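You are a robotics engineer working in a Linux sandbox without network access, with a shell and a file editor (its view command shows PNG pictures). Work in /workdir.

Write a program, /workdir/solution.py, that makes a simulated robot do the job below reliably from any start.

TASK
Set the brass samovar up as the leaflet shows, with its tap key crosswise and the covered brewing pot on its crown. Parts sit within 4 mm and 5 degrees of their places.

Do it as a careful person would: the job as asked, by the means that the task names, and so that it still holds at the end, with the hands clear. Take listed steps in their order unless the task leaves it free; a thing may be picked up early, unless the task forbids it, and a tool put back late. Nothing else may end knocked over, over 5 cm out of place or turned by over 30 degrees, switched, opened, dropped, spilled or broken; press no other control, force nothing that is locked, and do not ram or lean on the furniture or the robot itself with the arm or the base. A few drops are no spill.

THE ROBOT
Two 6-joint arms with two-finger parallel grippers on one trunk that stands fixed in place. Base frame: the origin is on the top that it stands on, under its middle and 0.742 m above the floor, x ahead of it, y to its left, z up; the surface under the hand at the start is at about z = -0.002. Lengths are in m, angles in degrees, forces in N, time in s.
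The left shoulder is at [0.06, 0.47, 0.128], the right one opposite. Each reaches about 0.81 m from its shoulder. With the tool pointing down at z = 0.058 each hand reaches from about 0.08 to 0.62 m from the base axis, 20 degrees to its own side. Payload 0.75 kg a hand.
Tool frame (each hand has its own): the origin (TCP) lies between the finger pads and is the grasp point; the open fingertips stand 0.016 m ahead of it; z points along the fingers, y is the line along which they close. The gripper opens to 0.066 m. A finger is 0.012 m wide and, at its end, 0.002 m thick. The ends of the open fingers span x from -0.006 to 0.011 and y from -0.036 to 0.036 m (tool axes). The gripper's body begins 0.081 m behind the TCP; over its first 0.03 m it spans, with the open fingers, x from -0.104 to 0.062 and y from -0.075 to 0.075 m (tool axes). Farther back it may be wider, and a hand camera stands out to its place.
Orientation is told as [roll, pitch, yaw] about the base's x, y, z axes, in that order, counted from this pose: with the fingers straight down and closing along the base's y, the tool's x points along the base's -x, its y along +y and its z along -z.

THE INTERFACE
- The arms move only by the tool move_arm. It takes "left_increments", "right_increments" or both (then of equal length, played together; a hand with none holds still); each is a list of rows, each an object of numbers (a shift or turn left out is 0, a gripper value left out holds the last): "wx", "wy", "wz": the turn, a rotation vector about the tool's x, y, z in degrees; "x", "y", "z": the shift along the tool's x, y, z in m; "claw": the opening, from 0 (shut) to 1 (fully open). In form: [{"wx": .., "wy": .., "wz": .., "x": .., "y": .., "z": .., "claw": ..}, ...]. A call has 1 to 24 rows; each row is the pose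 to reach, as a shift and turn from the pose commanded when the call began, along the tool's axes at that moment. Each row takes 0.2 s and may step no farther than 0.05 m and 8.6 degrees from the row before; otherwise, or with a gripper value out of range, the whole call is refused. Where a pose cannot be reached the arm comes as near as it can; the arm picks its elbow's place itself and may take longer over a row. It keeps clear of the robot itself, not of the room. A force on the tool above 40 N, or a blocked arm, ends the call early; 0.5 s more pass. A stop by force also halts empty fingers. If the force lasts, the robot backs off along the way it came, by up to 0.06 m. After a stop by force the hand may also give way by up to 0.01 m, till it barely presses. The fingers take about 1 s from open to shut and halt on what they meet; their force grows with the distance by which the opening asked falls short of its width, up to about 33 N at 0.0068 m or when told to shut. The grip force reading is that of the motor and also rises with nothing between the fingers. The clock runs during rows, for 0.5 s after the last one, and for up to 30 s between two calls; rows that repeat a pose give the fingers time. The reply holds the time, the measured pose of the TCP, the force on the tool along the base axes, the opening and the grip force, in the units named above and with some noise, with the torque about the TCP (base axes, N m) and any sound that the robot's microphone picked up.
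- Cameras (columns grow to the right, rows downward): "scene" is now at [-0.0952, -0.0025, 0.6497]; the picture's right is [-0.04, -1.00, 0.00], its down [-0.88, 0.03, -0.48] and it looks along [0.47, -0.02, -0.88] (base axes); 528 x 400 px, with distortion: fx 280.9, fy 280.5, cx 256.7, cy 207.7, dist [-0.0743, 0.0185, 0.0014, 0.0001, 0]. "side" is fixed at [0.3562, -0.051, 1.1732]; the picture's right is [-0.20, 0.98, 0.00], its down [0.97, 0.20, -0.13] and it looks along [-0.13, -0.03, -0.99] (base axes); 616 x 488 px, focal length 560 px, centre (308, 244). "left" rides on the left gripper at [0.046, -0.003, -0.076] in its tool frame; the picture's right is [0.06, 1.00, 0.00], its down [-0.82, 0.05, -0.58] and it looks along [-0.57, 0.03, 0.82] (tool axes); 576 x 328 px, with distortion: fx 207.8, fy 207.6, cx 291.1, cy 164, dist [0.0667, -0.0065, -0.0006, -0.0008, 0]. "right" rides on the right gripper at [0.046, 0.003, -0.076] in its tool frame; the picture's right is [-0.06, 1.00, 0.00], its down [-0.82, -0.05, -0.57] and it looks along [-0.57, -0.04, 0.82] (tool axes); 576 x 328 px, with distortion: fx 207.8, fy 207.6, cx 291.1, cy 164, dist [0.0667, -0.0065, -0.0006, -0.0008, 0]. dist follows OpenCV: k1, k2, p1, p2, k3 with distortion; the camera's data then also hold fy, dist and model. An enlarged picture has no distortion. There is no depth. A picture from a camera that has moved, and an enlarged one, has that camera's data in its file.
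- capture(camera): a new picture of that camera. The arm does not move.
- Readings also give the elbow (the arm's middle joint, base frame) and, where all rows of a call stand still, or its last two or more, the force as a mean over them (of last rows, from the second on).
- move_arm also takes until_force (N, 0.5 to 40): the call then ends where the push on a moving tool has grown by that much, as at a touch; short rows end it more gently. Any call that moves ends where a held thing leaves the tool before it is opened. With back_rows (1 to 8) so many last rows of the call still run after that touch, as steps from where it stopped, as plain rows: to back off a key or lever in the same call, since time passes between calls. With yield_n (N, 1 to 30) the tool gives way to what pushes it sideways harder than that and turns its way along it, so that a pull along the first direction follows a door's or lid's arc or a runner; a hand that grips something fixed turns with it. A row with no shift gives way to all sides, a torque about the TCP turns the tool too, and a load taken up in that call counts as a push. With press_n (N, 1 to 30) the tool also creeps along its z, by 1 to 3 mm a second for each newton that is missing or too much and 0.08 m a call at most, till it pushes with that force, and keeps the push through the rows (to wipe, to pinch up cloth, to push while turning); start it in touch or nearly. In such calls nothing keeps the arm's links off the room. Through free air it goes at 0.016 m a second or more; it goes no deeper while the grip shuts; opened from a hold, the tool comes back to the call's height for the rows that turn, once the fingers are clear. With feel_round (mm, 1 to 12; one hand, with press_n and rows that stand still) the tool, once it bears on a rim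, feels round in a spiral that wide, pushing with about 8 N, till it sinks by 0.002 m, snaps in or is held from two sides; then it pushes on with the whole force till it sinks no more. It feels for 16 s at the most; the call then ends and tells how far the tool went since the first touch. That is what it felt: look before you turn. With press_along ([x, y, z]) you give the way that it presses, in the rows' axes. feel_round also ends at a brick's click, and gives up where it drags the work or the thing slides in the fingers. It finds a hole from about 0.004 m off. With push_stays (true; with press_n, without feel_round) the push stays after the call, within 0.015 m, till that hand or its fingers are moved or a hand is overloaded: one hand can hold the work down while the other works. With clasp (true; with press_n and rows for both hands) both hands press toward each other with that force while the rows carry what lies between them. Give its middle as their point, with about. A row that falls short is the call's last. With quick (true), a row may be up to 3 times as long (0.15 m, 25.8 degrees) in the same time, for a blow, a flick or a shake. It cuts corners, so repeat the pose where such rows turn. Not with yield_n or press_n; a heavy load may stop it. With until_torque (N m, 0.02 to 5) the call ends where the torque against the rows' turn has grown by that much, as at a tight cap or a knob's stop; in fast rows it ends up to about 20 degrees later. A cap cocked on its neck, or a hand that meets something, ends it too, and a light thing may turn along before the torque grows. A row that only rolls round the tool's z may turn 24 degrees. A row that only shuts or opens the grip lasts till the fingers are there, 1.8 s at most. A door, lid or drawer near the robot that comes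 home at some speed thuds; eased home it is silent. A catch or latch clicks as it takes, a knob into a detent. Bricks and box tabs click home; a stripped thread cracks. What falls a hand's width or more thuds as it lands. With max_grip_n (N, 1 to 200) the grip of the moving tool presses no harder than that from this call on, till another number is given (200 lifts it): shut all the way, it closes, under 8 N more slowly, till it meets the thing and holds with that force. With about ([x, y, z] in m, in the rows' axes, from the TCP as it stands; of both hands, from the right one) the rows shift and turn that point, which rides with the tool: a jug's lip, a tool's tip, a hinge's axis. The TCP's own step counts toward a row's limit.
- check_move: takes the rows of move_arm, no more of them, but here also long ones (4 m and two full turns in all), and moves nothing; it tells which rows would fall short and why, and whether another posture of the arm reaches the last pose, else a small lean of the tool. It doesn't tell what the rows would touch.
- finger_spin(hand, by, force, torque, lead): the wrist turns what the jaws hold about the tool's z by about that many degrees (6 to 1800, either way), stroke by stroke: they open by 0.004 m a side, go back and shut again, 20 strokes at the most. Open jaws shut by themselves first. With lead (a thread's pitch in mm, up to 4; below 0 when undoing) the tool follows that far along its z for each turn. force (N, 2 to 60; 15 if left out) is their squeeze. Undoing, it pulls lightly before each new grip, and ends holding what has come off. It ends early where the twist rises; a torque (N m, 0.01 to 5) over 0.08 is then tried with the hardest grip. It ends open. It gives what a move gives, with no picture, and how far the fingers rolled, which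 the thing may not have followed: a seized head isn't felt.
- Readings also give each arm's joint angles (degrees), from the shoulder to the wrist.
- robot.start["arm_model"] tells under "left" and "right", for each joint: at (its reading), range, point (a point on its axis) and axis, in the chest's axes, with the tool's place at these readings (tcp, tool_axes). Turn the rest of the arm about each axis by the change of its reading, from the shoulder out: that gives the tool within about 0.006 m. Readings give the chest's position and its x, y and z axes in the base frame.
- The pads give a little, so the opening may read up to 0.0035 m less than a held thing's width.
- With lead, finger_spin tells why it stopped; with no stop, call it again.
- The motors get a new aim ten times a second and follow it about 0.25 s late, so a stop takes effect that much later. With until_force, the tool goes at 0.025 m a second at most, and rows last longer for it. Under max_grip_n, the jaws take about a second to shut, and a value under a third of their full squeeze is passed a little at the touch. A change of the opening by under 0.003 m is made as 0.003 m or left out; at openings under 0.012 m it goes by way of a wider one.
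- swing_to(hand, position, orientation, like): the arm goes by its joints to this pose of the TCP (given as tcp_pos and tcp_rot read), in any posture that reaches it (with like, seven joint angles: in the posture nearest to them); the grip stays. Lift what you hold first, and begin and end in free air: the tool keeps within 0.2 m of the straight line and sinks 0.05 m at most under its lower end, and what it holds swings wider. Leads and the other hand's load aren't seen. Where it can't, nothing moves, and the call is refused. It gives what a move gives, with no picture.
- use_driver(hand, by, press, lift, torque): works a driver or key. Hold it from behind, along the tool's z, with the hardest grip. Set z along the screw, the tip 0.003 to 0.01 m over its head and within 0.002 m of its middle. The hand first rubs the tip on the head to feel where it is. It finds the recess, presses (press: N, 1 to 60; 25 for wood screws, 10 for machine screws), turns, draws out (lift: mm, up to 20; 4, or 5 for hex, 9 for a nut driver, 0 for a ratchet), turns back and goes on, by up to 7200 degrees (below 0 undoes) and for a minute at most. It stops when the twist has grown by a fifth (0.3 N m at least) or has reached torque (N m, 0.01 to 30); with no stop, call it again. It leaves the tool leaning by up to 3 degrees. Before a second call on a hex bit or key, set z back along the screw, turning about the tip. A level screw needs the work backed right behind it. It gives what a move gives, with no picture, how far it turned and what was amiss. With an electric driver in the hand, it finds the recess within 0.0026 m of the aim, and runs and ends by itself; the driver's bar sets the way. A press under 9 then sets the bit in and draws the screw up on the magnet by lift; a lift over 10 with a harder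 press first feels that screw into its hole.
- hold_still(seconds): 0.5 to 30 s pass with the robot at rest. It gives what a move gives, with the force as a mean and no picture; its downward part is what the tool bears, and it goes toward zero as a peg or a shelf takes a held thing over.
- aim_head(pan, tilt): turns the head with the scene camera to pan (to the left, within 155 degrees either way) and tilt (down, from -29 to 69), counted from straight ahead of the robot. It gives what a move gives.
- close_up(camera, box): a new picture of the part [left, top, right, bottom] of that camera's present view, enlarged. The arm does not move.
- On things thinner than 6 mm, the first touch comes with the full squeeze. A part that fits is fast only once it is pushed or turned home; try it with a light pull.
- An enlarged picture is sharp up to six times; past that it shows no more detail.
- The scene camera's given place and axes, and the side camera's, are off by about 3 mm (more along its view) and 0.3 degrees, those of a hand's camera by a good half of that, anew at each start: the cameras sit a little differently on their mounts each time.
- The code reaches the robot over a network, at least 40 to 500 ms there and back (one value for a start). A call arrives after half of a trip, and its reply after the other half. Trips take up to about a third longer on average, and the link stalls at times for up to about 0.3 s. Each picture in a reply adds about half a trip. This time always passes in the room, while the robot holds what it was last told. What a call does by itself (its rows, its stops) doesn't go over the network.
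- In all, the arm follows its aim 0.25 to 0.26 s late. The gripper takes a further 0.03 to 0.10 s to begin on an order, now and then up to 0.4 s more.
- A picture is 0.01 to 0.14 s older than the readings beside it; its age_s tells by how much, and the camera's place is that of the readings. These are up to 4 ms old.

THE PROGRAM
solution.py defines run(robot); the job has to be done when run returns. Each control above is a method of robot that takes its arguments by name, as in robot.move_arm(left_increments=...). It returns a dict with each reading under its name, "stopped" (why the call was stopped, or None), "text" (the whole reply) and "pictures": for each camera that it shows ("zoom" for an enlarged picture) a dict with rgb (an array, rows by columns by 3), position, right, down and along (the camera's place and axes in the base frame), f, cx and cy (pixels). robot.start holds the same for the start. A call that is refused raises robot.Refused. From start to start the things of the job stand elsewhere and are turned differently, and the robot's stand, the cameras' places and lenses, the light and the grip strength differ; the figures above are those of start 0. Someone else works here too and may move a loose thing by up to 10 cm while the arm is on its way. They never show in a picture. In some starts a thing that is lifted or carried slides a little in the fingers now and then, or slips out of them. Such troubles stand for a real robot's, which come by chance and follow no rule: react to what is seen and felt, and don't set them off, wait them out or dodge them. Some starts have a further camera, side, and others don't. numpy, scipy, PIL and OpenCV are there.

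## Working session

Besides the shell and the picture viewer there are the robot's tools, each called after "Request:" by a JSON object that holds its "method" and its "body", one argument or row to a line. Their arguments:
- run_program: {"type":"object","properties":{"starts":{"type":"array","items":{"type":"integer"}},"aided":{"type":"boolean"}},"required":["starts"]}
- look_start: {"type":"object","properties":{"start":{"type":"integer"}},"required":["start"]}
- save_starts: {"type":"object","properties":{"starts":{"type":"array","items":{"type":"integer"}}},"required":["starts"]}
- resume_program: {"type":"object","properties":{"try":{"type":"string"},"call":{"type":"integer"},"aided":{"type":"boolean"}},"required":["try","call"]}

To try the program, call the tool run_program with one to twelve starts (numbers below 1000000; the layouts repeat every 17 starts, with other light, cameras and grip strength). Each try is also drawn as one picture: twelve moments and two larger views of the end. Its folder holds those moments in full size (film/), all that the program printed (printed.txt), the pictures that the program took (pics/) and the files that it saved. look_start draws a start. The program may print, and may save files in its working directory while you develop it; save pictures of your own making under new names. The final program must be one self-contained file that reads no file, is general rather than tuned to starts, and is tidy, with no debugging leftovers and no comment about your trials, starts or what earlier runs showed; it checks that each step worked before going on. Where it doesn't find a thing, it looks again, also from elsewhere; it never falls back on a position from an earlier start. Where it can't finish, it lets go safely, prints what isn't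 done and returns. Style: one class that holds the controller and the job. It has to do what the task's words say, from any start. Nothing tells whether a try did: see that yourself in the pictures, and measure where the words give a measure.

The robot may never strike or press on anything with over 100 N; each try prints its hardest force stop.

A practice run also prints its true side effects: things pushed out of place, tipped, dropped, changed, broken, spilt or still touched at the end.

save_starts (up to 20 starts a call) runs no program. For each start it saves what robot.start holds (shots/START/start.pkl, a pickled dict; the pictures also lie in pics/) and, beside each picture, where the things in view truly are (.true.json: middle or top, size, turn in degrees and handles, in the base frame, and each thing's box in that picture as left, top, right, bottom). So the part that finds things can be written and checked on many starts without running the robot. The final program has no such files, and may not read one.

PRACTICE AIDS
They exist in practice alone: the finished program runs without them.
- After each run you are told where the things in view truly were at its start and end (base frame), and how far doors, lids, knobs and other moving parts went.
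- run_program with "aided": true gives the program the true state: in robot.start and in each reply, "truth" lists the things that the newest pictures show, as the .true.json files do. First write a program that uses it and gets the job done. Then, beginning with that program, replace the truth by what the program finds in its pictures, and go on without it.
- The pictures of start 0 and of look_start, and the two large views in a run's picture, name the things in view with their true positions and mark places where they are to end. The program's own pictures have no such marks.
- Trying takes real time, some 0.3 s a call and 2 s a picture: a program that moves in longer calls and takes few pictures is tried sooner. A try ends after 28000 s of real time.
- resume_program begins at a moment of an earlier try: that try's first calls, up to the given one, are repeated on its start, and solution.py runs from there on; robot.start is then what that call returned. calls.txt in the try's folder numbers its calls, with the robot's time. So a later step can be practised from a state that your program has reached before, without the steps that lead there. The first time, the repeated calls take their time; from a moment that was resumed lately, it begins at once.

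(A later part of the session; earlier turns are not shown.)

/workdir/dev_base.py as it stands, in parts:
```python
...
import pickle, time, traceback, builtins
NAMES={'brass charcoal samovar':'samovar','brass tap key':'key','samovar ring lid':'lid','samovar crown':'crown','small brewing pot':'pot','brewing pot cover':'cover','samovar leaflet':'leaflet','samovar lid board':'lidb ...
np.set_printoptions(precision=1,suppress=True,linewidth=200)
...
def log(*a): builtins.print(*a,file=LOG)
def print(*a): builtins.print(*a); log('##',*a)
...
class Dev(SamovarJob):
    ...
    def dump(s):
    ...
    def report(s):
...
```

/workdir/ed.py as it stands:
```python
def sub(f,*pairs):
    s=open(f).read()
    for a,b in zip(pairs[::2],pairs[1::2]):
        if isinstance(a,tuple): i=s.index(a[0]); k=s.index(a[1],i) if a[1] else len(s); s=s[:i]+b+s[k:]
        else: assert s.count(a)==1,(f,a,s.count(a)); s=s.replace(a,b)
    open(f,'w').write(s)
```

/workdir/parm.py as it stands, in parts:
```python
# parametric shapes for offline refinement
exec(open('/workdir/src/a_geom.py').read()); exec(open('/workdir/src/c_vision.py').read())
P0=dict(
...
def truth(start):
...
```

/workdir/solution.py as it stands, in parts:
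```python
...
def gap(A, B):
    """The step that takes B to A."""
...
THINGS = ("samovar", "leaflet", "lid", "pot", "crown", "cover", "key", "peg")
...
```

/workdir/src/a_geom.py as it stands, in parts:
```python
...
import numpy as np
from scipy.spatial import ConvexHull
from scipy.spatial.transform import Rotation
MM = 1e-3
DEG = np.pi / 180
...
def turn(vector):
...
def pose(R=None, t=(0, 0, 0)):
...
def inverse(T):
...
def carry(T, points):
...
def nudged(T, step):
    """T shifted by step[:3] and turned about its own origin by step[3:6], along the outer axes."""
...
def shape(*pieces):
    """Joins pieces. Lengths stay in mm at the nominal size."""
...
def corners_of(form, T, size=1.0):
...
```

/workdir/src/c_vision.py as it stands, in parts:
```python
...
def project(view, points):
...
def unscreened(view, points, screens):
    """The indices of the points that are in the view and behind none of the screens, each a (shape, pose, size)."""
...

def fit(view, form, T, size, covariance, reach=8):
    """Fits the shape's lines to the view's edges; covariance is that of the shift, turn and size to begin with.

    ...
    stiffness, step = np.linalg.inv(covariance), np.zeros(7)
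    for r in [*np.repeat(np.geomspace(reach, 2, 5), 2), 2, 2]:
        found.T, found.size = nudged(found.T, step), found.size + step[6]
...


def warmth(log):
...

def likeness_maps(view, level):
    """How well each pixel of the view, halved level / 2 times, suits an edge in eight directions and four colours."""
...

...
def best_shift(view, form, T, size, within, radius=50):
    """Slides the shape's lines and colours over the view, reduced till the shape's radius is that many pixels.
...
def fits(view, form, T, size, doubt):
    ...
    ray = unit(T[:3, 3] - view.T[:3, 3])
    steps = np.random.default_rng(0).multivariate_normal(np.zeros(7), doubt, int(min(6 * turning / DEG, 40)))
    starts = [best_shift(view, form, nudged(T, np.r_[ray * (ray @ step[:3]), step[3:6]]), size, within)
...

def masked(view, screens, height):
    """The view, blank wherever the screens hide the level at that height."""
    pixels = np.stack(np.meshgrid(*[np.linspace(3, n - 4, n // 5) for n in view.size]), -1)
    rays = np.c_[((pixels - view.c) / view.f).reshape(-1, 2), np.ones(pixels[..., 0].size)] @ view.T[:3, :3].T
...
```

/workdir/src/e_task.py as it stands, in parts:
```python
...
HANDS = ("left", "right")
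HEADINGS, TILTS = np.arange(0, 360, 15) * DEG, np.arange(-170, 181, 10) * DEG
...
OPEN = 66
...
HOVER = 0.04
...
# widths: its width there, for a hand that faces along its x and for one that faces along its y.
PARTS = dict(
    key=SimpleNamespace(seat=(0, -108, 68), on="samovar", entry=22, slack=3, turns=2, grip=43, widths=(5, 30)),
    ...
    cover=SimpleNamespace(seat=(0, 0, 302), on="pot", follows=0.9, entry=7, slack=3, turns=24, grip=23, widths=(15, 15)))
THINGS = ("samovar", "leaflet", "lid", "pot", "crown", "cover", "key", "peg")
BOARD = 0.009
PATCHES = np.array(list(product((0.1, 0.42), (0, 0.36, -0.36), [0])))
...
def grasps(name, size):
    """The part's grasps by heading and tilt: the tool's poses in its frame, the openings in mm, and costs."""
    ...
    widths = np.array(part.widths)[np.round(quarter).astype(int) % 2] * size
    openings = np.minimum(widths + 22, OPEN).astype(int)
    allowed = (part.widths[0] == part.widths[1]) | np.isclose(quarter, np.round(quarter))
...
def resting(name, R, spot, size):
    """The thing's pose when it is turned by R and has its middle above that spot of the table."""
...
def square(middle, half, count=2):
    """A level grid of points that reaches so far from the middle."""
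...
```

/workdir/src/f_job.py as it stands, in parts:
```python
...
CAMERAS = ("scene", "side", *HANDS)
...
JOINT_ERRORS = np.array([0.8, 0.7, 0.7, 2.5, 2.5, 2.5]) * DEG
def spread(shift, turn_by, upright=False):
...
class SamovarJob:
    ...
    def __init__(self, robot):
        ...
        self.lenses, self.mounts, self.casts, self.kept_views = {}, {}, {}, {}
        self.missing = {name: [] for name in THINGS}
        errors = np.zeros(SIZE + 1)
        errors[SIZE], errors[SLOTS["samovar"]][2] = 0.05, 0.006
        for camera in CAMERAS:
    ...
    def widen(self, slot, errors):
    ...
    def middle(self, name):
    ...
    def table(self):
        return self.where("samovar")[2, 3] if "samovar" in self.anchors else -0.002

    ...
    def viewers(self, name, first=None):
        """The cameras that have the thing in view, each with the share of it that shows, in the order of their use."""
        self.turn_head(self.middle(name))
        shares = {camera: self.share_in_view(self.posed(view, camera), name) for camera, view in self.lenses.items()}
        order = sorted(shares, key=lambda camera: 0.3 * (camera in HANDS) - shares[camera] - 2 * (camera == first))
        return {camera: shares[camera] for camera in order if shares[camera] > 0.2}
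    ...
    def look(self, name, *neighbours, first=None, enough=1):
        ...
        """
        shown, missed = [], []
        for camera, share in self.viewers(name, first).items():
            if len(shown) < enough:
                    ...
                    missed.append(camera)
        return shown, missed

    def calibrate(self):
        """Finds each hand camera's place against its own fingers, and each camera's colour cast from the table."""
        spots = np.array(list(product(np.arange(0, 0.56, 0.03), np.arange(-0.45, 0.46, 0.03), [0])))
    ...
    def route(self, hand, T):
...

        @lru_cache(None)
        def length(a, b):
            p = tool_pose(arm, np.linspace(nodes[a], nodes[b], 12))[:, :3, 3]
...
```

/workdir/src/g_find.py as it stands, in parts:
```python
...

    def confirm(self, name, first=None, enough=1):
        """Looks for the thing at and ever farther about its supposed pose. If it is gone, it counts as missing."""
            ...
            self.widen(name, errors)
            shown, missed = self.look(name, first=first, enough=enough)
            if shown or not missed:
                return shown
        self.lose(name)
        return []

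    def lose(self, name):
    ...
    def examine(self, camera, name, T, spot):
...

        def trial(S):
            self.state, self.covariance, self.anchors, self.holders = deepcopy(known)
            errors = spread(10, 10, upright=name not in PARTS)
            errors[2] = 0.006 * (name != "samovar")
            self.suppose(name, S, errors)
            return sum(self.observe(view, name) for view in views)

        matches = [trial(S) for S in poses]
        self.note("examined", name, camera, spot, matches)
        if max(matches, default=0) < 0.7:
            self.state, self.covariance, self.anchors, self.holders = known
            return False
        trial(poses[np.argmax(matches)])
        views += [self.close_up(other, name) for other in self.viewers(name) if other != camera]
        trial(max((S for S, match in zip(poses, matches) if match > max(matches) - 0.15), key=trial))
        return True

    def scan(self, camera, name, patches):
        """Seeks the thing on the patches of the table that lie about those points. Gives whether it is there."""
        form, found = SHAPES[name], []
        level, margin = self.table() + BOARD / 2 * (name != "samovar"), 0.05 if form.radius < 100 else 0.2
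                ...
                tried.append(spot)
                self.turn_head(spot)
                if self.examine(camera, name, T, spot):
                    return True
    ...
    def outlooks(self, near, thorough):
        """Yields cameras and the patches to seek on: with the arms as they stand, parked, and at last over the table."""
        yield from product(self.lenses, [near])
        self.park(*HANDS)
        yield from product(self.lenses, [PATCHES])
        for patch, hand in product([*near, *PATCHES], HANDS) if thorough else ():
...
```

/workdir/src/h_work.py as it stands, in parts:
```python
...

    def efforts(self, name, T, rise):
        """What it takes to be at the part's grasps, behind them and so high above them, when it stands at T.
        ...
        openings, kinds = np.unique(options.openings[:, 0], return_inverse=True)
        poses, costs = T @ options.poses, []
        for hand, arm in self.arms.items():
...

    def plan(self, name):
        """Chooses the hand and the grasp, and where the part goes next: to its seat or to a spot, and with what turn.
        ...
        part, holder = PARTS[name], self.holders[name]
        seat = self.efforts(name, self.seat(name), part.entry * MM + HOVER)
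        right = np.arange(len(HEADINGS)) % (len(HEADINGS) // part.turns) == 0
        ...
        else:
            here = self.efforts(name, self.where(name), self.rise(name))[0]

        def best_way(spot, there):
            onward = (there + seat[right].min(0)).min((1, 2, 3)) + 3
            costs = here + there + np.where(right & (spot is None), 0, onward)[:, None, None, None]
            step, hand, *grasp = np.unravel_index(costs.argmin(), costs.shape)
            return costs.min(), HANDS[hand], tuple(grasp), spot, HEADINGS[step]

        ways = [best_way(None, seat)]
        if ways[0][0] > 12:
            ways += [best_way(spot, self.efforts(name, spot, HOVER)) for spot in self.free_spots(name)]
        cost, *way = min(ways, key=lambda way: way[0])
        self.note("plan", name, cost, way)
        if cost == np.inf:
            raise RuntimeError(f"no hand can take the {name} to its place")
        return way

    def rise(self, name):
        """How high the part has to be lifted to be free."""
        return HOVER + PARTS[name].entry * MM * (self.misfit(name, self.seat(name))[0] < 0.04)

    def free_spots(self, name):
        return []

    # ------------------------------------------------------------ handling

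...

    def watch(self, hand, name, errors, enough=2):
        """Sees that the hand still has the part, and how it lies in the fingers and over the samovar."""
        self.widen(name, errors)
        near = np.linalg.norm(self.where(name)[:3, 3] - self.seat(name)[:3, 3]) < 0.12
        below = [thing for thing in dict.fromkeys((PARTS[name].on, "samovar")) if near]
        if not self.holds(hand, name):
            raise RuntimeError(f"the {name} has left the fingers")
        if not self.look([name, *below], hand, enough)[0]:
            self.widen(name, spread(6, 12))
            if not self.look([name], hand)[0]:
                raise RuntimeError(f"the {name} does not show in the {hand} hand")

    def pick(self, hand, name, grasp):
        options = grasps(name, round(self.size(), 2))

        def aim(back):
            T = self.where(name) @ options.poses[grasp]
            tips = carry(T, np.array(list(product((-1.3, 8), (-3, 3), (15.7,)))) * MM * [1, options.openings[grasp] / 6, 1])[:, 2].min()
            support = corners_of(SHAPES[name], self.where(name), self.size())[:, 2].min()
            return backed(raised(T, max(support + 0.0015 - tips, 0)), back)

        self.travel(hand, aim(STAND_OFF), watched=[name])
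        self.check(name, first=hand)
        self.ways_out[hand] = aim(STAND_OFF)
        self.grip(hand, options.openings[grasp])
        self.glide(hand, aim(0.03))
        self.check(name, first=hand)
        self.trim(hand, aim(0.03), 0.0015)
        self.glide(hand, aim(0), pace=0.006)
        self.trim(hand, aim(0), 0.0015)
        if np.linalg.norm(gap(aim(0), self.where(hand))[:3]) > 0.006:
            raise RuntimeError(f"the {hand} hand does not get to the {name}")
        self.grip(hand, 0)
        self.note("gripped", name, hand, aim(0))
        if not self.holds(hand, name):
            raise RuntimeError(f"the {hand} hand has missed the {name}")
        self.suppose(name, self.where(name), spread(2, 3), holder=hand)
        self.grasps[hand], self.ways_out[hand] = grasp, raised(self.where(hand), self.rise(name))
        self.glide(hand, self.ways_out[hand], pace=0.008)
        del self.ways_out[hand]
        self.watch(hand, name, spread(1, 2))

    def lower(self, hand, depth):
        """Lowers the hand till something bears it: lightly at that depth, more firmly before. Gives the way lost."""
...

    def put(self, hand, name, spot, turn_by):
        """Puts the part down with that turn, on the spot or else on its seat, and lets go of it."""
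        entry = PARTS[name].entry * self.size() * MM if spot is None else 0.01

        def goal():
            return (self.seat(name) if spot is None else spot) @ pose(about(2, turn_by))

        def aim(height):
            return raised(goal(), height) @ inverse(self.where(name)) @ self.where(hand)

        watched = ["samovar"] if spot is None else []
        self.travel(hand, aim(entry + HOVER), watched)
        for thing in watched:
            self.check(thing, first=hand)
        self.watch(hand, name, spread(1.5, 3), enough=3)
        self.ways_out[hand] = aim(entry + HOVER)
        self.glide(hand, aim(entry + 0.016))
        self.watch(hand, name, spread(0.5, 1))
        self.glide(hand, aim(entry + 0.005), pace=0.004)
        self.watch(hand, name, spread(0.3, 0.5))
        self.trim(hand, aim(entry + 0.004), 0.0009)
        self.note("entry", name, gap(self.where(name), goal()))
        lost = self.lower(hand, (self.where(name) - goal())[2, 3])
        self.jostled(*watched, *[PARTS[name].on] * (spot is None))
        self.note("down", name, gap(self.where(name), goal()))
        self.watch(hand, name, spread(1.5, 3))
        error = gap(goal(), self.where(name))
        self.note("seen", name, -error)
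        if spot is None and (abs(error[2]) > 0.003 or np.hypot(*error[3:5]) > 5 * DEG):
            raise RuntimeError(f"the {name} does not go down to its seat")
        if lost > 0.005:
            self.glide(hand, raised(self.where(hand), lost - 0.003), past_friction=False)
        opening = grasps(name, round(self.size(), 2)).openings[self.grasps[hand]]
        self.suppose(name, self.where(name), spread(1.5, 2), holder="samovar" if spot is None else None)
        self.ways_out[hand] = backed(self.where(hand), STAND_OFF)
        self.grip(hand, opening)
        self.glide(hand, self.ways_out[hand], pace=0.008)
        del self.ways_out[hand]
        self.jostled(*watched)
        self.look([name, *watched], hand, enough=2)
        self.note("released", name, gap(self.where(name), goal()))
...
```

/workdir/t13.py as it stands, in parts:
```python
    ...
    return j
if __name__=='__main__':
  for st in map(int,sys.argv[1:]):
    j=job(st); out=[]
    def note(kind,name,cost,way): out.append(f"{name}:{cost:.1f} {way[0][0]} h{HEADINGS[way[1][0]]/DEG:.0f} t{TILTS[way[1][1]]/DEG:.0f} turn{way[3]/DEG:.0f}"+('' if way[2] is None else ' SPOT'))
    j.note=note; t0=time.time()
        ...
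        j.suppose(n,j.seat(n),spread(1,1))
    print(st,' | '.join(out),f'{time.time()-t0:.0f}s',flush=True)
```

View /workdir/tmp/show.png

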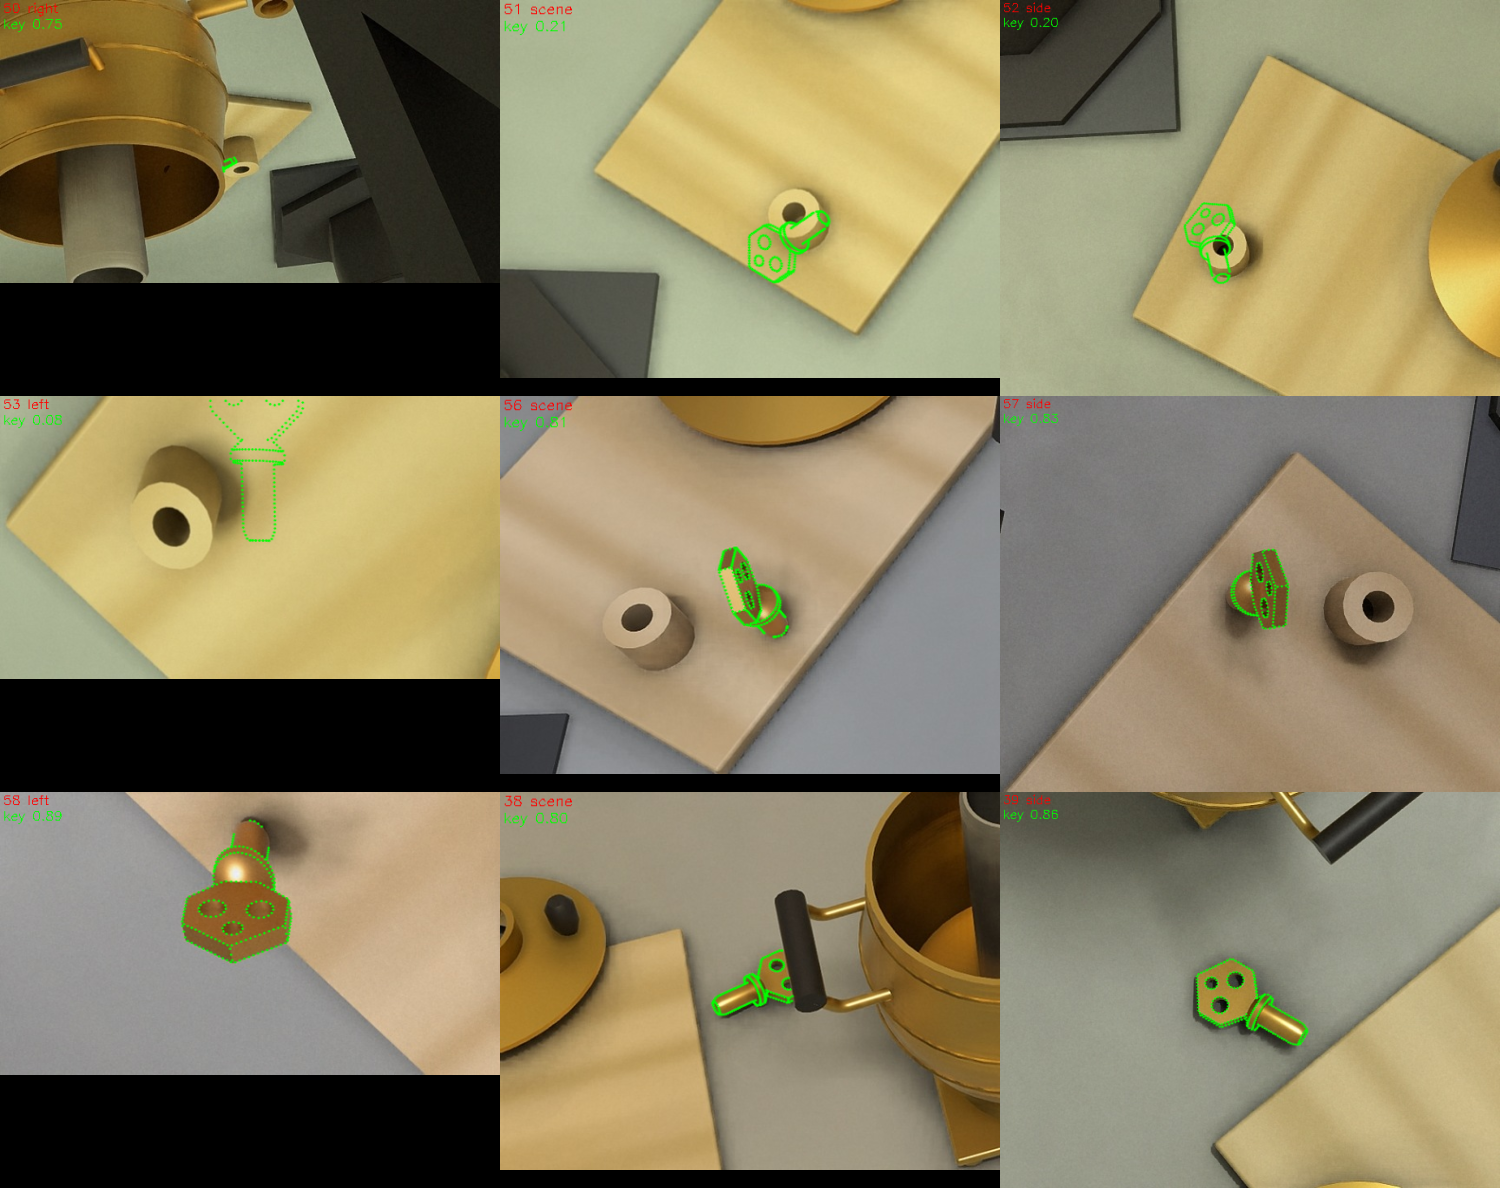

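```bash
cd /workdir && python - <<'E'
from ed import sub
sub('src/c_vision.py',('    steps = np.random','\n\ndef masked'),'''    count = int(min(6 * turning / DEG + 500 * np.sqrt(doubt[6, 6]), 48))
    starts = []
    for step in (np.zeros(7), *np.random.default_rng(0).multivariate_normal(np.zeros(7), doubt, count)):
        start = nudged(T, np.r_[ray * (ray @ step[:3]), step[3:6]])
        starts.append((*best_shift(view, form, start, size + step[6], within), size + step[6]))
    starts = sorted(starts, key=lambda start: -start[0])[:1 + count // 14]
    found = [fit(view, form, start, scale, 2 * doubt) for _, start, scale in [(0, T, size), *starts]]
    for option in found:
        option.match *= min(option.lines / (0.6 * max(other.lines + 1 for other in found)), 1)
    return found
''',
"    for r in [*np.repeat(np.geomspace(reach, 2, 5), 2), 2, 2]:","    for r in (10, 8, 8, 6, 6, 4, 4, 3, 3, 2, 2, 2, 2):",
"def fit(view, form, T, size, covariance, reach=8):","def fit(view, form, T, size, covariance):")
sub('src/g_find.py',('        def trial(S):','    def scan('),'''        def trial(S):
            self.state, self.covariance, self.anchors, self.holders = deepcopy(known)
            errors = spread(10, 10, upright=name not in PARTS)
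            errors[2] = 0.006 * (name != "samovar")
            self.suppose(name, S, errors)
            matches = [self.observe(view, name) for view in views]
            shares = [self.share_in_view(view, name) for view in views]
            return np.dot(matches, shares) / max(sum(shares), 0.45)

        matches = [trial(S) for S in poses]
        self.note("examined", name, camera, spot, matches)
        if max(matches, default=0) > 0.7:
            trial(poses[np.argmax(matches)])
            views += [self.close_up(other, name) for other in self.viewers(name) if other != camera]
            if trial(max((S for S, match in zip(poses, matches) if match > max(matches) - 0.12), key=trial)) > 0.38:
                return True
        self.state, self.covariance, self.anchors, self.holders = known
        return False

''',"yield from product(self.lenses, [near])","cameras = sorted(self.lenses, key=CAMERAS.index)\n        yield from product(cameras, [near])","product(self.lenses, [PATCHES])","product(cameras, [PATCHES])",
"                self.turn_head(spot)\n","                self.turn_head(carry(T, form.middle * MM))\n")
sub('src/f_job.py','= 0.05, 0.006','= 0.05, 0.004','else -0.002','else -0.003',
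'''        self.turn_head(self.middle(name))
        shares =''','''        shares =''','''        shown, missed = [], []
''','''        self.turn_head(self.middle(name))
        shown, missed = [], []
''')
sub('src/e_task.py','np.minimum(widths + 22, OPEN)','np.minimum(widths + 17, OPEN)','''@lru_cache(None)
def wrapping''','''def grasp_poses(name, T, size):
    """The tool's poses at the grasps of the part at T, raised where the fingertips would touch what it rests on."""
    options = grasps(name, round(size, 2))
    poses = T @ options.poses
    up = poses[..., 2, :3]
    tips = poses[..., 2, 3] + (up @ [3.3, 0, 15.5] - 4.7 * abs(up[..., 0]) - options.openings / 2 * abs(up[..., 1])) * MM
    poses[..., 2, 3] += np.clip(corners_of(SHAPES[name], T, size)[:, 2].min() + 0.001 - tips, 0, 0.0035)
    return poses


@lru_cache(None)
def wrapping''')
sub('src/h_work.py','poses, costs = T @ options.poses, []','poses, costs = grasp_poses(name, T, self.size()), []',
('        def best_way','    def rise('),'''        def best_way(spot, there):
            onward = np.minimum((there + seat[right].min(0)).min((1, 2, 3)) + 3, np.inf if spot is None else 100)
            onward[right] *= spot is not None
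            onward[~right] += np.inf if spot is not None and spot[2, 2] < 0.99 else 0
            costs = here + there + onward[:, None, None, None]
            step, hand, *grasp = np.unravel_index(costs.argmin(), costs.shape)
            return costs.min(), HANDS[hand], tuple(grasp), spot, HEADINGS[step]

        cost, *way = best_way(None, seat)
        for spot in self.free_spots(name) if here.min() < np.inf else ():
            if cost < here.min() + 12:
                break
            cost, *way = min((cost, *way), best_way(spot, self.efforts(name, spot, HOVER)), key=lambda option: option[0])
        self.note("plan", name, cost, way)
        if cost == np.inf:
            raise RuntimeError(f"no hand can take the {name} to its place")
        return way

''',
('    def free_spots','    # ------------------------------------------------------------ handling'),'''    def bare_places(self, name):
        """Yields points about which the table or a board is seen to be bare and level, the roomiest first."""
        radius = SHAPES[name].radius * MM + 0.02
        places = square(np.array([0.28, 0, self.table()]), 0.36, 25)
        places = places[abs(places[:, 0] - 0.28) < 0.2]
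        things = np.vstack([corners_of(*screen) for screen in self.screens((), [name])])
        room = KDTree(things[things[:, 2] < 0.25, :2]).query(places[:, :2])[0]
        disc = square(np.zeros(3), radius, 15)
        disc = disc[np.linalg.norm(disc, axis=1) <= radius]
        while room.max() > radius:
            place = places[room.argmax()]
            self.turn_head(place)
            cameras = [camera for camera, view in self.lenses.items()
                       if len(unscreened(self.posed(view, camera), place + disc, view.screens)) == len(disc)]
            bare = False
            for camera in sorted(cameras, key=CAMERAS.index)[:1]:
                view = self.picture(camera, place + 1.5 * disc)
                bare, wooden = surface(view, project(view, place + disc))
                if bare:
                    yield place + wooden * BOARD * Z
            room[np.linalg.norm(places - place, axis=1) < (0.12 if bare else 0.04)] = 0

    def free_spots(self, name):
        """Yields poses in which the part can be put down: upright, and on its side too unless it stands upright now."""
        tilt = PARTS[name].lies * DEG
        lying = self.holders[name] in HANDS or self.where(name)[2, 2] < 0.7
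        turns = [np.eye(3)] + [about(2, yaw) @ turn(X * tilt) for yaw in HEADINGS[::3] if lying and tilt]
        for place in self.bare_places(name):
            yield from (resting(name, R, place, self.size()) for R in turns)

''')
sub('src/a_geom.py','import ConvexHull','import ConvexHull, KDTree')
sub('src/c_vision.py','''def likeness_maps(''','''def surface(view, pixels):
    """Whether the patch that those pixels span is free of edges, and whether it has the colour of wood."""
    patch = cv2.fillConvexPoly(np.zeros(view.log.shape[:2], np.uint8), cv2.convexHull(np.int32(pixels)), 1) > 0
    smooth = cv2.GaussianBlur(view.log, (0, 0), 1.2)
    steepness = np.sqrt(sum(np.square(slope).sum(2) for slope in np.gradient(smooth, axis=(0, 1))))
    return (steepness[patch] > 0.025).sum() < 20, np.median(warmth(smooth[patch])) - view.cast > 0.25


def likeness_maps(''')
sub('src/e_task.py',('PARTS = dict(','THINGS ='),'''# lies: its tilt when it has fallen over.
PARTS = dict(
    key=SimpleNamespace(seat=(0, -108, 68), on="samovar", entry=22, slack=3, turns=2, grip=43, widths=(5, 30), lies=101),
    lid=SimpleNamespace(seat=(0, 0, 173), on="samovar", entry=36, slack=3, turns=2, grip=29, widths=(53, 53), lies=0),
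    crown=SimpleNamespace(seat=(0, 0, 208), on="samovar", entry=18, slack=3, turns=24, grip=15, widths=(52, 52), lies=84),
    pot=SimpleNamespace(seat=(0, 0, 243), on="crown", follows=0.4, entry=7, slack=1.8, turns=1, grip=62.5, widths=(49, 49),
                        lies=0),
    cover=SimpleNamespace(seat=(0, 0, 302), on="pot", follows=0.9, entry=7, slack=3, turns=24, grip=23, widths=(15, 15),
                          lies=135))
''')
E
cat > t21.py <<'E'
# Monte-Carlo: lying keys near their start places
from t13 import *
import t13
def boards(tr):
    return [(pose(turn(Z*tr[b]['yaw']*DEG),tr[b]['centre']),np.array(tr[b]['size'][:2])/2) for b in('lidboard','potboard') if b in tr]
def edge(tr,p):
    return min([(abs(carry(inverse(T),p)[:2])-h).max() for T,h in boards(tr)],key=lambda d:d)
def setup(st):
    tr=truth(st); j=job(st); s=j.size()
    if 'lidboard' in tr:
        b=tr['lidboard']; p=np.array(b['centre'])+turn(Z*b['yaw']*DEG)@np.array([32.5,-82,0])*s*MM; p[2]=j.table()+.009; j.suppose('peg',pose(None,p),spread(1,1))
    j.turn_head=lambda p:None
    def picture(camera,points): j.last=points; return j.posed(j.lenses[camera],camera)
    j.picture=picture
    def surf(view,px):
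        c=j.last.mean(0); r=np.linalg.norm(j.last-c,axis=1).max()/1.5; e=edge(tr,c); return abs(e)>r,e<0
    SamovarJob.plan.__globals__['surface']=surf
    out=[]
    j.note=lambda kind,name,cost,way: out.append(f"{name}:{cost:.1f} {way[0][0]} h{HEADINGS[way[1][0]]/DEG:.0f} t{TILTS[way[1][1]]/DEG:.0f} turn{way[3]/DEG:.0f}"+('' if way[2] is None else f' SPOT{way[2][:2,3]}'))
    return j,tr,out
if __name__=='__main__':
  for st in map(int,sys.argv[1:]):
    j,tr,out=setup(st); rng=np.random.default_rng(st); c=np.array(tr['key']['centre']); res=[]; t0=time.time()
    for k in range(6):
        a=rng.uniform(0,2*np.pi); R=about(2,a)@turn(X*101*DEG); p=c+R[:,2]*rng.uniform(.015,.045)
        if st==6 and k==0: R=about(2,32*DEG)@turn(X*101*DEG); p=c.copy()
        p[2]=j.table()+.009*(edge(tr,p)<0); j.suppose('key',resting('key',R,p,j.size()),spread(1,1))
        try: j.plan('key')
        except RuntimeError: pass
        res.append(out[-1][4:])
    print(st,' | '.join(res),f'{time.time()-t0:.0f}s',flush=True)
E
(OMP_NUM_THREADS=1 timeout 550 python t21.py 0 1 2 3 4 5 6 7 > tmp/a.txt 2>&1 &  OMP_NUM_THREADS=1 timeout 550 python t21.py 8 9 10 11 12 13 14 15 16 > tmp/b.txt 2>&1; wait); cat tmp/a.txt tmp/b.txt
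```

```text
0 inf l h0 t-170 turn0 | 106.9 l h90 t-110 turn0 SPOT[0.44 0.16] | 14.9 l h270 t70 turn0 SPOT[0.46 0.06] | inf l h0 t-170 turn0 | inf l h0 t-170 turn0 | 14.4 l h90 t-50 turn0 SPOT[0.46 0.06] 129s
1 9.8 l h270 t80 turn180 | 15.3 l h90 t-120 turn0 SPOT[0.13 0.18] | 15.2 l h270 t130 turn0 SPOT[0.13 0.18] | 8.5 l h90 t-70 turn180 | 14.8 l h90 t-90 turn0 SPOT[0.13 0.18] | 7.0 l h270 t70 turn180 123s
2 15.2 l h270 t70 turn165 | 5.9 l h90 t-50 turn180 | 17.5 l h90 t-90 turn0 SPOT[0.39 0.2 ] | 10.3 l h270 t60 turn180 | 14.7 l h270 t70 turn165 | inf l h0 t-170 turn0 178s
3 9.7 l h270 t100 turn180 | 5.9 l h90 t-60 turn180 | 10.4 l h270 t100 turn180 | 11.7 l h270 t100 turn180 | 8.5 l h270 t90 turn180 | 8.1 l h90 t-60 turn180 23s
```

```bash
cd /workdir && python - <<'E'
from ed import sub
sub('src/h_work.py',('    def efforts(','    def plan('),'''    def efforts(self, name, T, rise, turning):
        """What it takes to be at the part's grasps, behind them and so high above them, when it is at T.

        The costs go by the part's further turn about its axis (if turning), the hand, and the grasp's heading and tilt.
        """
        options, count = grasps(name, round(self.size(), 2)), len(HEADINGS)
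        poses, costs = grasp_poses(name, T, self.size()), np.full((count, len(HANDS), *options.costs.shape), np.inf)
        for h, (hand, arm) in enumerate(self.arms.items()):
            postures = joints_for(arm, np.array([poses, backed(poses, 0.03), backed(poses, STAND_OFF), raised(poses, rise)]))
            strains = np.where(np.ptp(postures, axis=0).max(-1) < 50 * DEG, strain(arm, postures).sum(0) / 2, np.inf)
            room = self.room(hand, without=(name,))

            @lru_cache(None)
            def effort(i, j, opening):
                total = strains[i, j]
                for q in postures[:, i, j]:
                    total += crowding(self.clearance(hand, q, opening, room)) / 2 if total < np.inf else 0
                return total

            for step, (i, j) in product(range(count if turning else 1), np.argwhere(np.isfinite(options.costs))):
                costs[step, h, i, j] = options.costs[i, j] + effort((i + step) % count, j, options.openings[i, j])
        return costs

''',"part.entry * MM + HOVER)","part.entry * MM + HOVER, turning=True)","self.rise(name))[0]","self.rise(name), turning=False)[0]",
"            onward[~right] += np.inf if spot is not None and spot[2, 2] < 0.99 else 0\n","",
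"            onward[right] *= spot is not None\n","",
"costs = here + there + onward[:, None, None, None]","costs = here + there + np.where(right & (spot is None), 0, onward)[:, None, None, None]",
"            cost, *way = min((cost, *way), best_way(spot, self.efforts(name, spot, HOVER)), key=lambda option: option[0])",
"            there = self.efforts(name, spot, HOVER, turning=spot[2, 2] > 0.99)\n            cost, *way = min((cost, *way), best_way(spot, there), key=lambda option: option[0])")
E
cat > t22.py <<'E'
from t21 import *
n=bad=0
for st in range(17):
    j,tr,out=setup(st); rng=np.random.default_rng(st); c=np.array(tr['key']['centre']); res=[]
    for k in range(12):
        a=rng.uniform(0,2*np.pi); R=about(2,a)@turn(X*101*DEG); p=c+R[:,2]*rng.uniform(.015,.045)
        if st==6 and k==0: R=about(2,32*DEG)@turn(X*101*DEG); p=c.copy()
        p[2]=j.table()+.009*(edge(tr,p)<0); j.suppose('key',resting('key',R,p,j.size()),spread(1,1))
        near={m:KDTree(corners_of(*s)).query(j.corners('key'))[0].min() for m,s in zip(['stand']+[a for a in j.anchors if a!='key'],j.screens((),['key']))}
        if min(near.values())<.002: continue
        here=j.efforts('key',j.where('key'),HOVER,False)[0]; n+=1; bad+=here.min()==np.inf; m=min(near,key=near.get)
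        res.append(f'{here.min():.0f}' if here.min()<np.inf else f'X({m}{near[m]*1000:.0f})')
    print(st,c[:2],' '.join(res),flush=True)
print(bad,n)
E
time OMP_NUM_THREADS=1 python t22.py
```

```text
0 [0.2  0.27] X(peg4) 4 3 3 3 6 3 3 3 X(peg14)
1 [0.17 0.13] 3 3 3 3 3 3 4 3 3 3 3 3
2 [0.27 0.22] 3 3 5 3 3 3 3
3 [0.16 0.26] 3 3 4 3 3 3 3 3 4 3 3 4
4 [0.2  0.23] 3 2 3 3 4
5 [0.22 0.09] 3 3 3 3 4 3 3 3 3 3 3 3
6 [0.36 0.14] 6 3 4 6 8 5 3 3 4 3 7 4
7 [0.06 0.13] 3 3 3 3 3 3 3 3 3 3 3 3
8 [0.13 0.17] 3 3 3 3 3 3 3 3 3 3 3 3
9 [0.4  0.12] 3 3 3 3 3 3 3 3 3 3 3 3
10 [0.17 0.35] 3 6 7 7 6 3 3 3 3
11 [0.25 0.14] 3 3 3 3 3 3 3 3 3 3 3 3
12 [0.24 0.31] 5 10 X(peg6) X(peg15) X(peg41) 7 10 8 9 12
13 [0.27 0.2 ] 3 3 X(samovar59) 4 4 4 X(samovar74) 3 3 3 4 3
14 [0.21 0.33] 4 5 4 4 4 3 4 3 3 3 4 3
15 [0.35 0.48] 2 2 3 2 3 2 3 3 2 3 3 3
16 [0.25 0.25] 3 3 3 3 3 3 3 3 3 3 3 3
7 185
real	0m31.826s
user	0m28.846s
sys	0m0.315s
```

```bash
cd /workdir && python - <<'E'
from ed import sub
sub('src/h_work.py',
('    def plan(','    def rise('),'''    def plan(self, name, aside):
        """Chooses the hand and the grasp, and where the part goes next: to its seat or to a spot, and with what turn.

        If no one grasp serves both here and at the seat, the part is first put where it can be grasped anew.
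        """
        part, holder = PARTS[name], self.holders[name]
        seat = self.efforts(name, self.seat(name), part.entry * MM + HOVER, turning=True)
        right = np.arange(len(HEADINGS)) % (len(HEADINGS) // part.turns) == 0
        if holder in HANDS:
            here = np.full(seat.shape[1:], np.inf)
            here[(HANDS.index(holder), *self.grasps[holder])] = 0
        else:
            here = self.efforts(name, self.where(name), self.rise(name), turning=False)[0] + self.misgivings[name]

        def best_way(spot, there):
            onward = np.minimum((there + seat[right].min(0)).min((1, 2, 3)) + 3, np.inf if spot is None else 100)
            costs = here + there + np.where(right & (spot is None), 0, onward)[:, None, None, None]
            step, hand, *grasp = np.unravel_index(costs.argmin(), costs.shape)
            return costs.min(), HANDS[hand], tuple(grasp), spot, HEADINGS[step]

        ways = [best_way(None, seat + (np.inf if aside else 0))]
        spots = self.free_spots(name)
        while min(way[0] for way in ways) > here.min() + 14 + 0.3 * len(ways) and (spot := next(spots, None)) is not None:
            ways.append(best_way(spot, self.efforts(name, spot, HOVER, turning=spot[2, 2] > 0.99)))
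        cost, *way = min(ways, key=lambda way: way[0])
        self.note("plan", name, cost, way)
        if cost == np.inf:
            raise RuntimeError(f"no hand can move the {name}")
        return way

''',
('    def watch(','    def lower('),'''    def watch(self, hand, name, errors, enough=2):
        """Sees that the hand still has the part, and how it lies in the fingers. Gives whether it shows."""
        near = np.linalg.norm(self.where(name)[:3, 3] - self.seat(name)[:3, 3]) < 0.12
        below = [thing for thing in dict.fromkeys((PARTS[name].on, "samovar")) if near]
        if not self.holds(hand, name):
            raise RuntimeError(f"the {name} has left the fingers")
        for wider in (errors, spread(5, 10), spread(12, 30)):
            self.widen(name, wider)
            if self.look(name, *below, first=hand, enough=enough)[0]:
                return True
        return False

    def sight(self, hand, name):
        """Makes sure that the hand's own camera shows the part where the hand is about to take it."""
        before = self.middle(name)
        if not self.observe(self.close_up(hand, name), name):
            self.check(name)
            self.widen(hand + " arm", JOINT_ERRORS / 2)
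            if not self.observe(self.close_up(hand, name), name):
                raise RuntimeError(f"the {hand} hand's camera does not show the {name}")
        if np.linalg.norm(self.middle(name) - before) > 0.015:
            raise RuntimeError(f"the {name} is no longer where it was")

    def pick(self, hand, name, grasp):
        def aim(back):
            return backed(grasp_poses(name, self.where(name), self.size())[grasp], back)

        self.misgivings[name][HANDS.index(hand), grasp[0], max(grasp[1] - 1, 0):grasp[1] + 2] += 2
        self.travel(hand, aim(STAND_OFF), watched=["samovar", name])
        self.sight(hand, name)
        self.ways_out[hand] = aim(STAND_OFF)
        self.grip(hand, grasps(name, round(self.size(), 2)).openings[grasp])
        self.glide(hand, aim(0.03))
        self.sight(hand, name)
        self.trim(hand, aim(0.03), 0.0015)
        self.glide(hand, aim(0), pace=0.006)
        self.trim(hand, aim(0), 0.0015)
        if np.linalg.norm(gap(aim(0), self.where(hand))[:3]) > 0.006:
            raise RuntimeError(f"the {hand} hand does not get to the {name}")
        self.grip(hand, 0)
        self.note("gripped", name, hand, aim(0))
        if not self.holds(hand, name):
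            raise RuntimeError(f"the {hand} hand has missed the {name}")
        self.suppose(name, self.where(name), spread(2, 3), holder=hand)
        self.grasps[hand], self.ways_out[hand] = grasp, raised(self.where(hand), self.rise(name))
        self.misgivings[name][:] = 0
        self.glide(hand, self.ways_out[hand], pace=0.008)
        del self.ways_out[hand]
        self.watch(hand, name, spread(1, 2))

''',
('    def put(',None),'''    def put(self, hand, name, spot, turn_by):
        """Puts the part down with that turn, on the spot or else on its seat, and lets go of it."""
        entry = PARTS[name].entry * self.size() * MM if spot is None else 0.01
        bearers = list(dict.fromkeys(("samovar", PARTS[name].on))) if spot is None else []

        def goal():
            return (self.seat(name) if spot is None else spot) @ pose(about(2, turn_by))

        def aim(height):
            return raised(goal(), height) @ inverse(self.where(name)) @ self.where(hand)

        def see(errors, enough=2):
            for thing in bearers[:1]:
                self.check(thing)
            if not self.watch(hand, name, errors, enough) and spot is None:
                raise RuntimeError(f"the {name} does not show in the {hand} hand")

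        self.travel(hand, aim(entry + HOVER), watched=["samovar"])
        see(spread(1.5, 3), enough=3)
        self.ways_out[hand] = aim(entry + HOVER)
        self.glide(hand, aim(entry + 0.016))
        see(spread(0.5, 1))
        self.glide(hand, aim(entry + 0.005), pace=0.004)
        see(spread(0.3, 0.5))
        self.trim(hand, aim(entry + 0.004), 0.0009)
        self.note("entry", name, gap(self.where(name), goal()))
        lost = self.lower(hand, (self.where(name) - goal())[2, 3])
        self.jostled(*bearers)
        self.note("down", name, gap(self.where(name), goal()))
        see(spread(1.5, 3))
        error = gap(goal(), self.where(name))
        self.note("seen", name, -error)
        if spot is None and (abs(error[2]) > 0.003 or np.hypot(*error[3:5]) > 5 * DEG):
            raise RuntimeError(f"the {name} does not go down to its seat")
        if lost > 0.005:
            self.glide(hand, raised(self.where(hand), lost - 0.003), past_friction=False)
        self.suppose(name, self.where(name), spread(1.5, 2), holder="samovar" if spot is None else None)
        self.ways_out[hand] = backed(self.where(hand), STAND_OFF)
        self.get_clear()
        self.jostled(*bearers)
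        self.look(name, *reversed(bearers), first=hand, enough=2)
        self.note("released", name, gap(self.where(name), goal()))

    def jostled(self, *names):
        for name in names:
            self.widen(name, spread(0.6, 0.5, upright=name == "samovar"))

    def get_clear(self):
        """Notes what the hands have lost, and takes them out of the work the way they came, the empty ones open."""
        for hand in HANDS:
            if name := self.held(hand):
                self.grip(hand, 0)
                if not self.holds(hand, name):
                    self.lose(name)
            if hand in self.ways_out:
                way_out = self.ways_out.pop(hand)
                if not self.held(hand):
                    self.grip(hand, min(self.opening(hand) + 19, OPEN))
                self.glide(hand, way_out, pace=0.008)

    # ------------------------------------------------------------ the whole

    def sits(self, name):
        """Whether the part sits in its place. The demand eases towards the task's own as it is seated again and again."""
        if self.holders.get(name) != "samovar" or PARTS[name].on not in self.anchors:
            return False
        length, turn_by = self.misfit(name, self.seat(name))
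        ease = np.clip((self.seatings[name] - 2) / 2, 0, 1)
        return length < np.interp(ease, (0, 1), (PARTS[name].slack, 3.6)) * MM and turn_by < (3 + 1.5 * ease) * DEG

    def review(self):
        """Looks at the parts on the samovar in their order. Gives the first part that does not sit in its place."""
        for name in PARTS:
            if self.holders.get(name) == "samovar":
                self.confirm(name, enough=2)
            if not self.sits(name):
                return name
            self.seatings[name] = 4
        return None

    def step(self, stuck):
        """Moves one part onward, or aside if it is in the way or its hand is stuck. Gives whether there was any."""
        held = next(filter(None, map(self.held, HANDS)), None)
        self.locate("samovar")
        self.park(*[hand for hand in HANDS if not self.held(hand)])
        due = self.review()
        if due is None:
            return False
        later = list(PARTS)[list(PARTS).index(due):]
        name = held or [due, *[part for part in later if due != "key" and self.holders.get(part) == "samovar"]][-1]
        for thing in THINGS[1:]:
            if not self.holders.get(thing):
                self.locate(thing, needed=thing == name)
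        hand, grasp, spot, turn_by = self.plan(name, aside=name != due or bool(held and stuck))
        if not held:
            self.pick(hand, name, grasp)
        self.put(hand, name, spot, turn_by)
        self.seatings[name] = self.seatings[name] + 1 if spot is None else 0
        return True

    def finish(self):
        """Puts down what a hand still holds, and takes both hands away from the work."""
        self.get_clear()
        for name in filter(None, map(self.held, HANDS)):
            hand, _, spot, turn_by = self.plan(name, aside=True)
            self.put(hand, name, spot, turn_by)
        self.park(*HANDS)

    def run(self):
        self.calibrate()
        setbacks = 0
        for _ in range(40):
            try:
                self.get_clear()
                if setbacks > 7 or not self.step(stuck=setbacks > 2):
                    break
                setbacks = 0
            except (RuntimeError, self.robot.Refused) as setback:
                print(f"Setback: {setback}.")
                setbacks += 1
        for _ in range(3):
            try:
                self.finish()
                break
            except (RuntimeError, self.robot.Refused) as setback:
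                print(f"The hands are not clear: {setback}.")
        undone = [name for name in PARTS if not self.sits(name)]
        print(f"Not in place: {', '.join(undone)}." if undone else "The samovar is set up.")
''')
sub('src/f_job.py',"        self.missing = {","        self.misgivings = {name: np.zeros((len(HANDS), len(HEADINGS), len(TILTS))) for name in PARTS}\n        self.seatings = dict.fromkeys(PARTS, 0)\n        self.missing = {")
sub('src/g_find.py',"def confirm(self, name, first=None, enough=1)","def confirm(self, name, enough=1)","first=first, enough=enough","enough=enough","                return shown\n        self.lose(name)\n        return []\n","                return\n        self.lose(name)\n")
E
cat > src/z_run.py <<'E'


def run(robot):
    SamovarJob(robot).run()
E
cat > dev1.py <<'E'
def run(robot):
    j=Dev(robot)
    try: j.run()
    except Exception: log(traceback.format_exc()); print('crash')
    j.report(); log('cpu',round(time.process_time()),'pics',len(j.views)); j.dump()
E
cat > mk.sh <<'E'
cd /workdir
if [ "$1" = final ]; then cat src/*.py > solution.py; else cat src/[a-h]_*.py dev_base.py dev1.py > solution.py; fi
python -c "import ast;ast.parse(open('solution.py').read())"
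E
sh mk.sh; python --version
```

```text
Python 3.13.15
```

Request:
{"method": "run_program", "body": {
  "starts": [1,3,6,7],
  "aided": true
}}

```text
start 1: the program ran to its end; ended at 589 s after 405 calls; force stops 0; side effects: none; picture: runs/014_start1/film.png
truly, at the start (base frame, m): brass charcoal samovar middle [0.311, 0.08, 0.101], turned -91.0 degrees; brass tap key middle [0.167, 0.134, 0.021], turned 147.0 degrees; samovar ring lid middle [0.346, 0.284, 0.02], turned -164.0 degrees; samovar crown middle [0.393, -0.107, 0.02], turned 112.0 degrees; small brewing pot middle [0.411, -0.292, 0.034], turned -9.0 degrees; brewing pot cover middle [0.246, -0.327, 0.014], turned 97.0 degrees; teapot board middle [0.335, -0.219, -0.002], turned -87.0 degrees; samovar lid board middle [0.298, 0.358, 0.009], turned -72.0 degrees; samovar leaflet middle [0.598, -0.165, 0.126], turned -87.0 degrees
truly, at the end (base frame, m): brass charcoal samovar middle [0.311, 0.08, 0.101], turned -91.0 degrees; brass tap key middle [0.23, 0.081, 0.086], turned 89.0 degrees; samovar ring lid middle [0.332, 0.08, 0.175], turned -90.0 degrees; samovar crown middle [0.332, 0.079, 0.211], turned 48.0 degrees; small brewing pot middle [0.33, 0.079, 0.255], turned -179.0 degrees; brewing pot cover middle [0.33, 0.078, 0.294], turned -148.0 degrees; samovar lid board middle [0.298, 0.358, 0.009], turned -73.0 degrees; teapot board middle [0.335, -0.219, -0.002], turned -87.0 degrees
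Setback: the right arm was stopped (stopped in row 4 (right hand): the held thing left the tool; the commanded pose is now the measured one).
The samovar is set up.

start 3: the program ran to its end; ended at 730 s after 429 calls; force stops 0; side effects: none; picture: runs/014_start3/film.png
truly, at the start (base frame, m): brass charcoal samovar middle [0.328, 0.148, 0.102], turned -86.0 degrees; brass tap key middle [0.157, 0.255, 0.02], turned 50.0 degrees; samovar ring lid middle [0.403, 0.523, 0.017], turned 119.0 degrees; samovar crown middle [0.183, 0.049, 0.012], turned 144.0 degrees; small brewing pot middle [0.377, -0.083, 0.033], turned -128.0 degrees; brewing pot cover middle [0.308, -0.301, 0.007], turned -96.0 degrees; samovar lid board middle [0.318, 0.46, 0.008], turned -102.0 degrees
truly, at the end (base frame, m): brass charcoal samovar middle [0.328, 0.148, 0.102], turned -86.0 degrees; brass tap key middle [0.244, 0.142, 0.086], turned -88.0 degrees; samovar ring lid middle [0.349, 0.15, 0.178], turned -87.0 degrees; samovar crown middle [0.349, 0.149, 0.214], turned 88.0 degrees; small brewing pot middle [0.351, 0.149, 0.26], turned 23.0 degrees; brewing pot cover middle [0.349, 0.148, 0.3], turned 163.0 degrees; samovar lid board middle [0.318, 0.46, 0.008], turned -102.0 degrees
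The samovar is set up.

start 6: the program ran to its end; ended at 186 s after 118 calls; force stops 0; side effects: none; picture: runs/014_start6/film.png
truly, at the start (base frame, m): brass charcoal samovar middle [0.281, -0.009, 0.108], turned -78.0 degrees; brass tap key middle [0.359, 0.139, 0.004], turned 32.0 degrees; samovar ring lid middle [0.381, 0.293, 0.023], turned -71.0 degrees; samovar crown middle [0.145, -0.2, 0.022], turned 113.0 degrees; small brewing pot middle [0.296, -0.257, 0.038], turned -3.0 degrees; brewing pot cover middle [0.231, -0.382, 0.02], turned -63.0 degrees; samovar lid board middle [0.267, 0.248, 0.013], turned -77.0 degrees; teapot board middle [0.26, -0.288, 0.001], turned -77.0 degrees; samovar leaflet middle [0.553, -0.356, 0.129], turned -86.0 degrees
truly, at the end (base frame, m): brass charcoal samovar middle [0.281, -0.009, 0.108], turned -78.0 degrees; brass tap key middle [0.359, 0.139, 0.004], turned 32.0 degrees; samovar ring lid middle [0.381, 0.293, 0.023], turned -71.0 degrees; samovar crown middle [0.145, -0.2, 0.022], turned 113.0 degrees; small brewing pot middle [0.296, -0.257, 0.038], turned -3.0 degrees; brewing pot cover middle [0.231, -0.382, 0.02], turned -63.0 degrees; teapot board middle [0.26, -0.288, 0.001], turned -77.0 degrees; samovar lid board middle [0.267, 0.248, 0.013], turned -77.0 degrees; samovar leaflet middle [0.553, -0.356, 0.129], turned -86.0 degrees
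Setback: no hand can move the key.
Setback: no hand can move the key.
Setback: no hand can move the key.
Setback: no hand can move the key.
Setback: no hand can move the key.
Setback: no hand can move the key.
Setback: no hand can move the key.
Setback: no hand can move the key.
Not in place: key, lid, crown, pot, cover.

start 7: the program ran to its end; ended at 634 s after 363 calls; force stops 0; side effects: none; picture: runs/014_start7/film.png
truly, at the start (base frame, m): brass charcoal samovar middle [0.254, 0.002, 0.101], turned -81.0 degrees; brass tap key middle [0.061, 0.134, 0.022], turned -135.0 degrees; samovar ring lid middle [0.376, 0.277, 0.019], turned 115.0 degrees; samovar crown middle [0.19, -0.211, 0.023], turned 21.0 degrees; small brewing pot middle [0.317, -0.261, 0.034], turned -114.0 degrees; brewing pot cover middle [-0.019, -0.137, 0.009], turned -164.0 degrees; samovar lid board middle [0.278, 0.272, 0.01], turned -120.0 degrees; teapot board middle [0.258, -0.294, -0.001], turned -87.0 degrees; samovar leaflet middle [0.493, -0.317, 0.127], turned -93.0 degrees
truly, at the end (base frame, m): brass charcoal samovar middle [0.254, 0.002, 0.101], turned -81.0 degrees; brass tap key middle [0.173, -0.011, 0.086], turned -80.0 degrees; samovar ring lid middle [0.275, 0.005, 0.176], turned 100.0 degrees; samovar crown middle [0.275, 0.006, 0.211], turned 168.0 degrees; small brewing pot middle [0.274, 0.005, 0.256], turned 101.0 degrees; brewing pot cover middle [0.273, 0.005, 0.295], turned 57.0 degrees; teapot board middle [0.258, -0.294, -0.001], turned -87.0 degrees; samovar leaflet middle [0.493, -0.317, 0.127], turned -93.0 degrees; samovar lid board middle [0.278, 0.272, 0.01], turned -120.0 degrees
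Setback: the lid is no longer where it was.
The samovar is set up.
```

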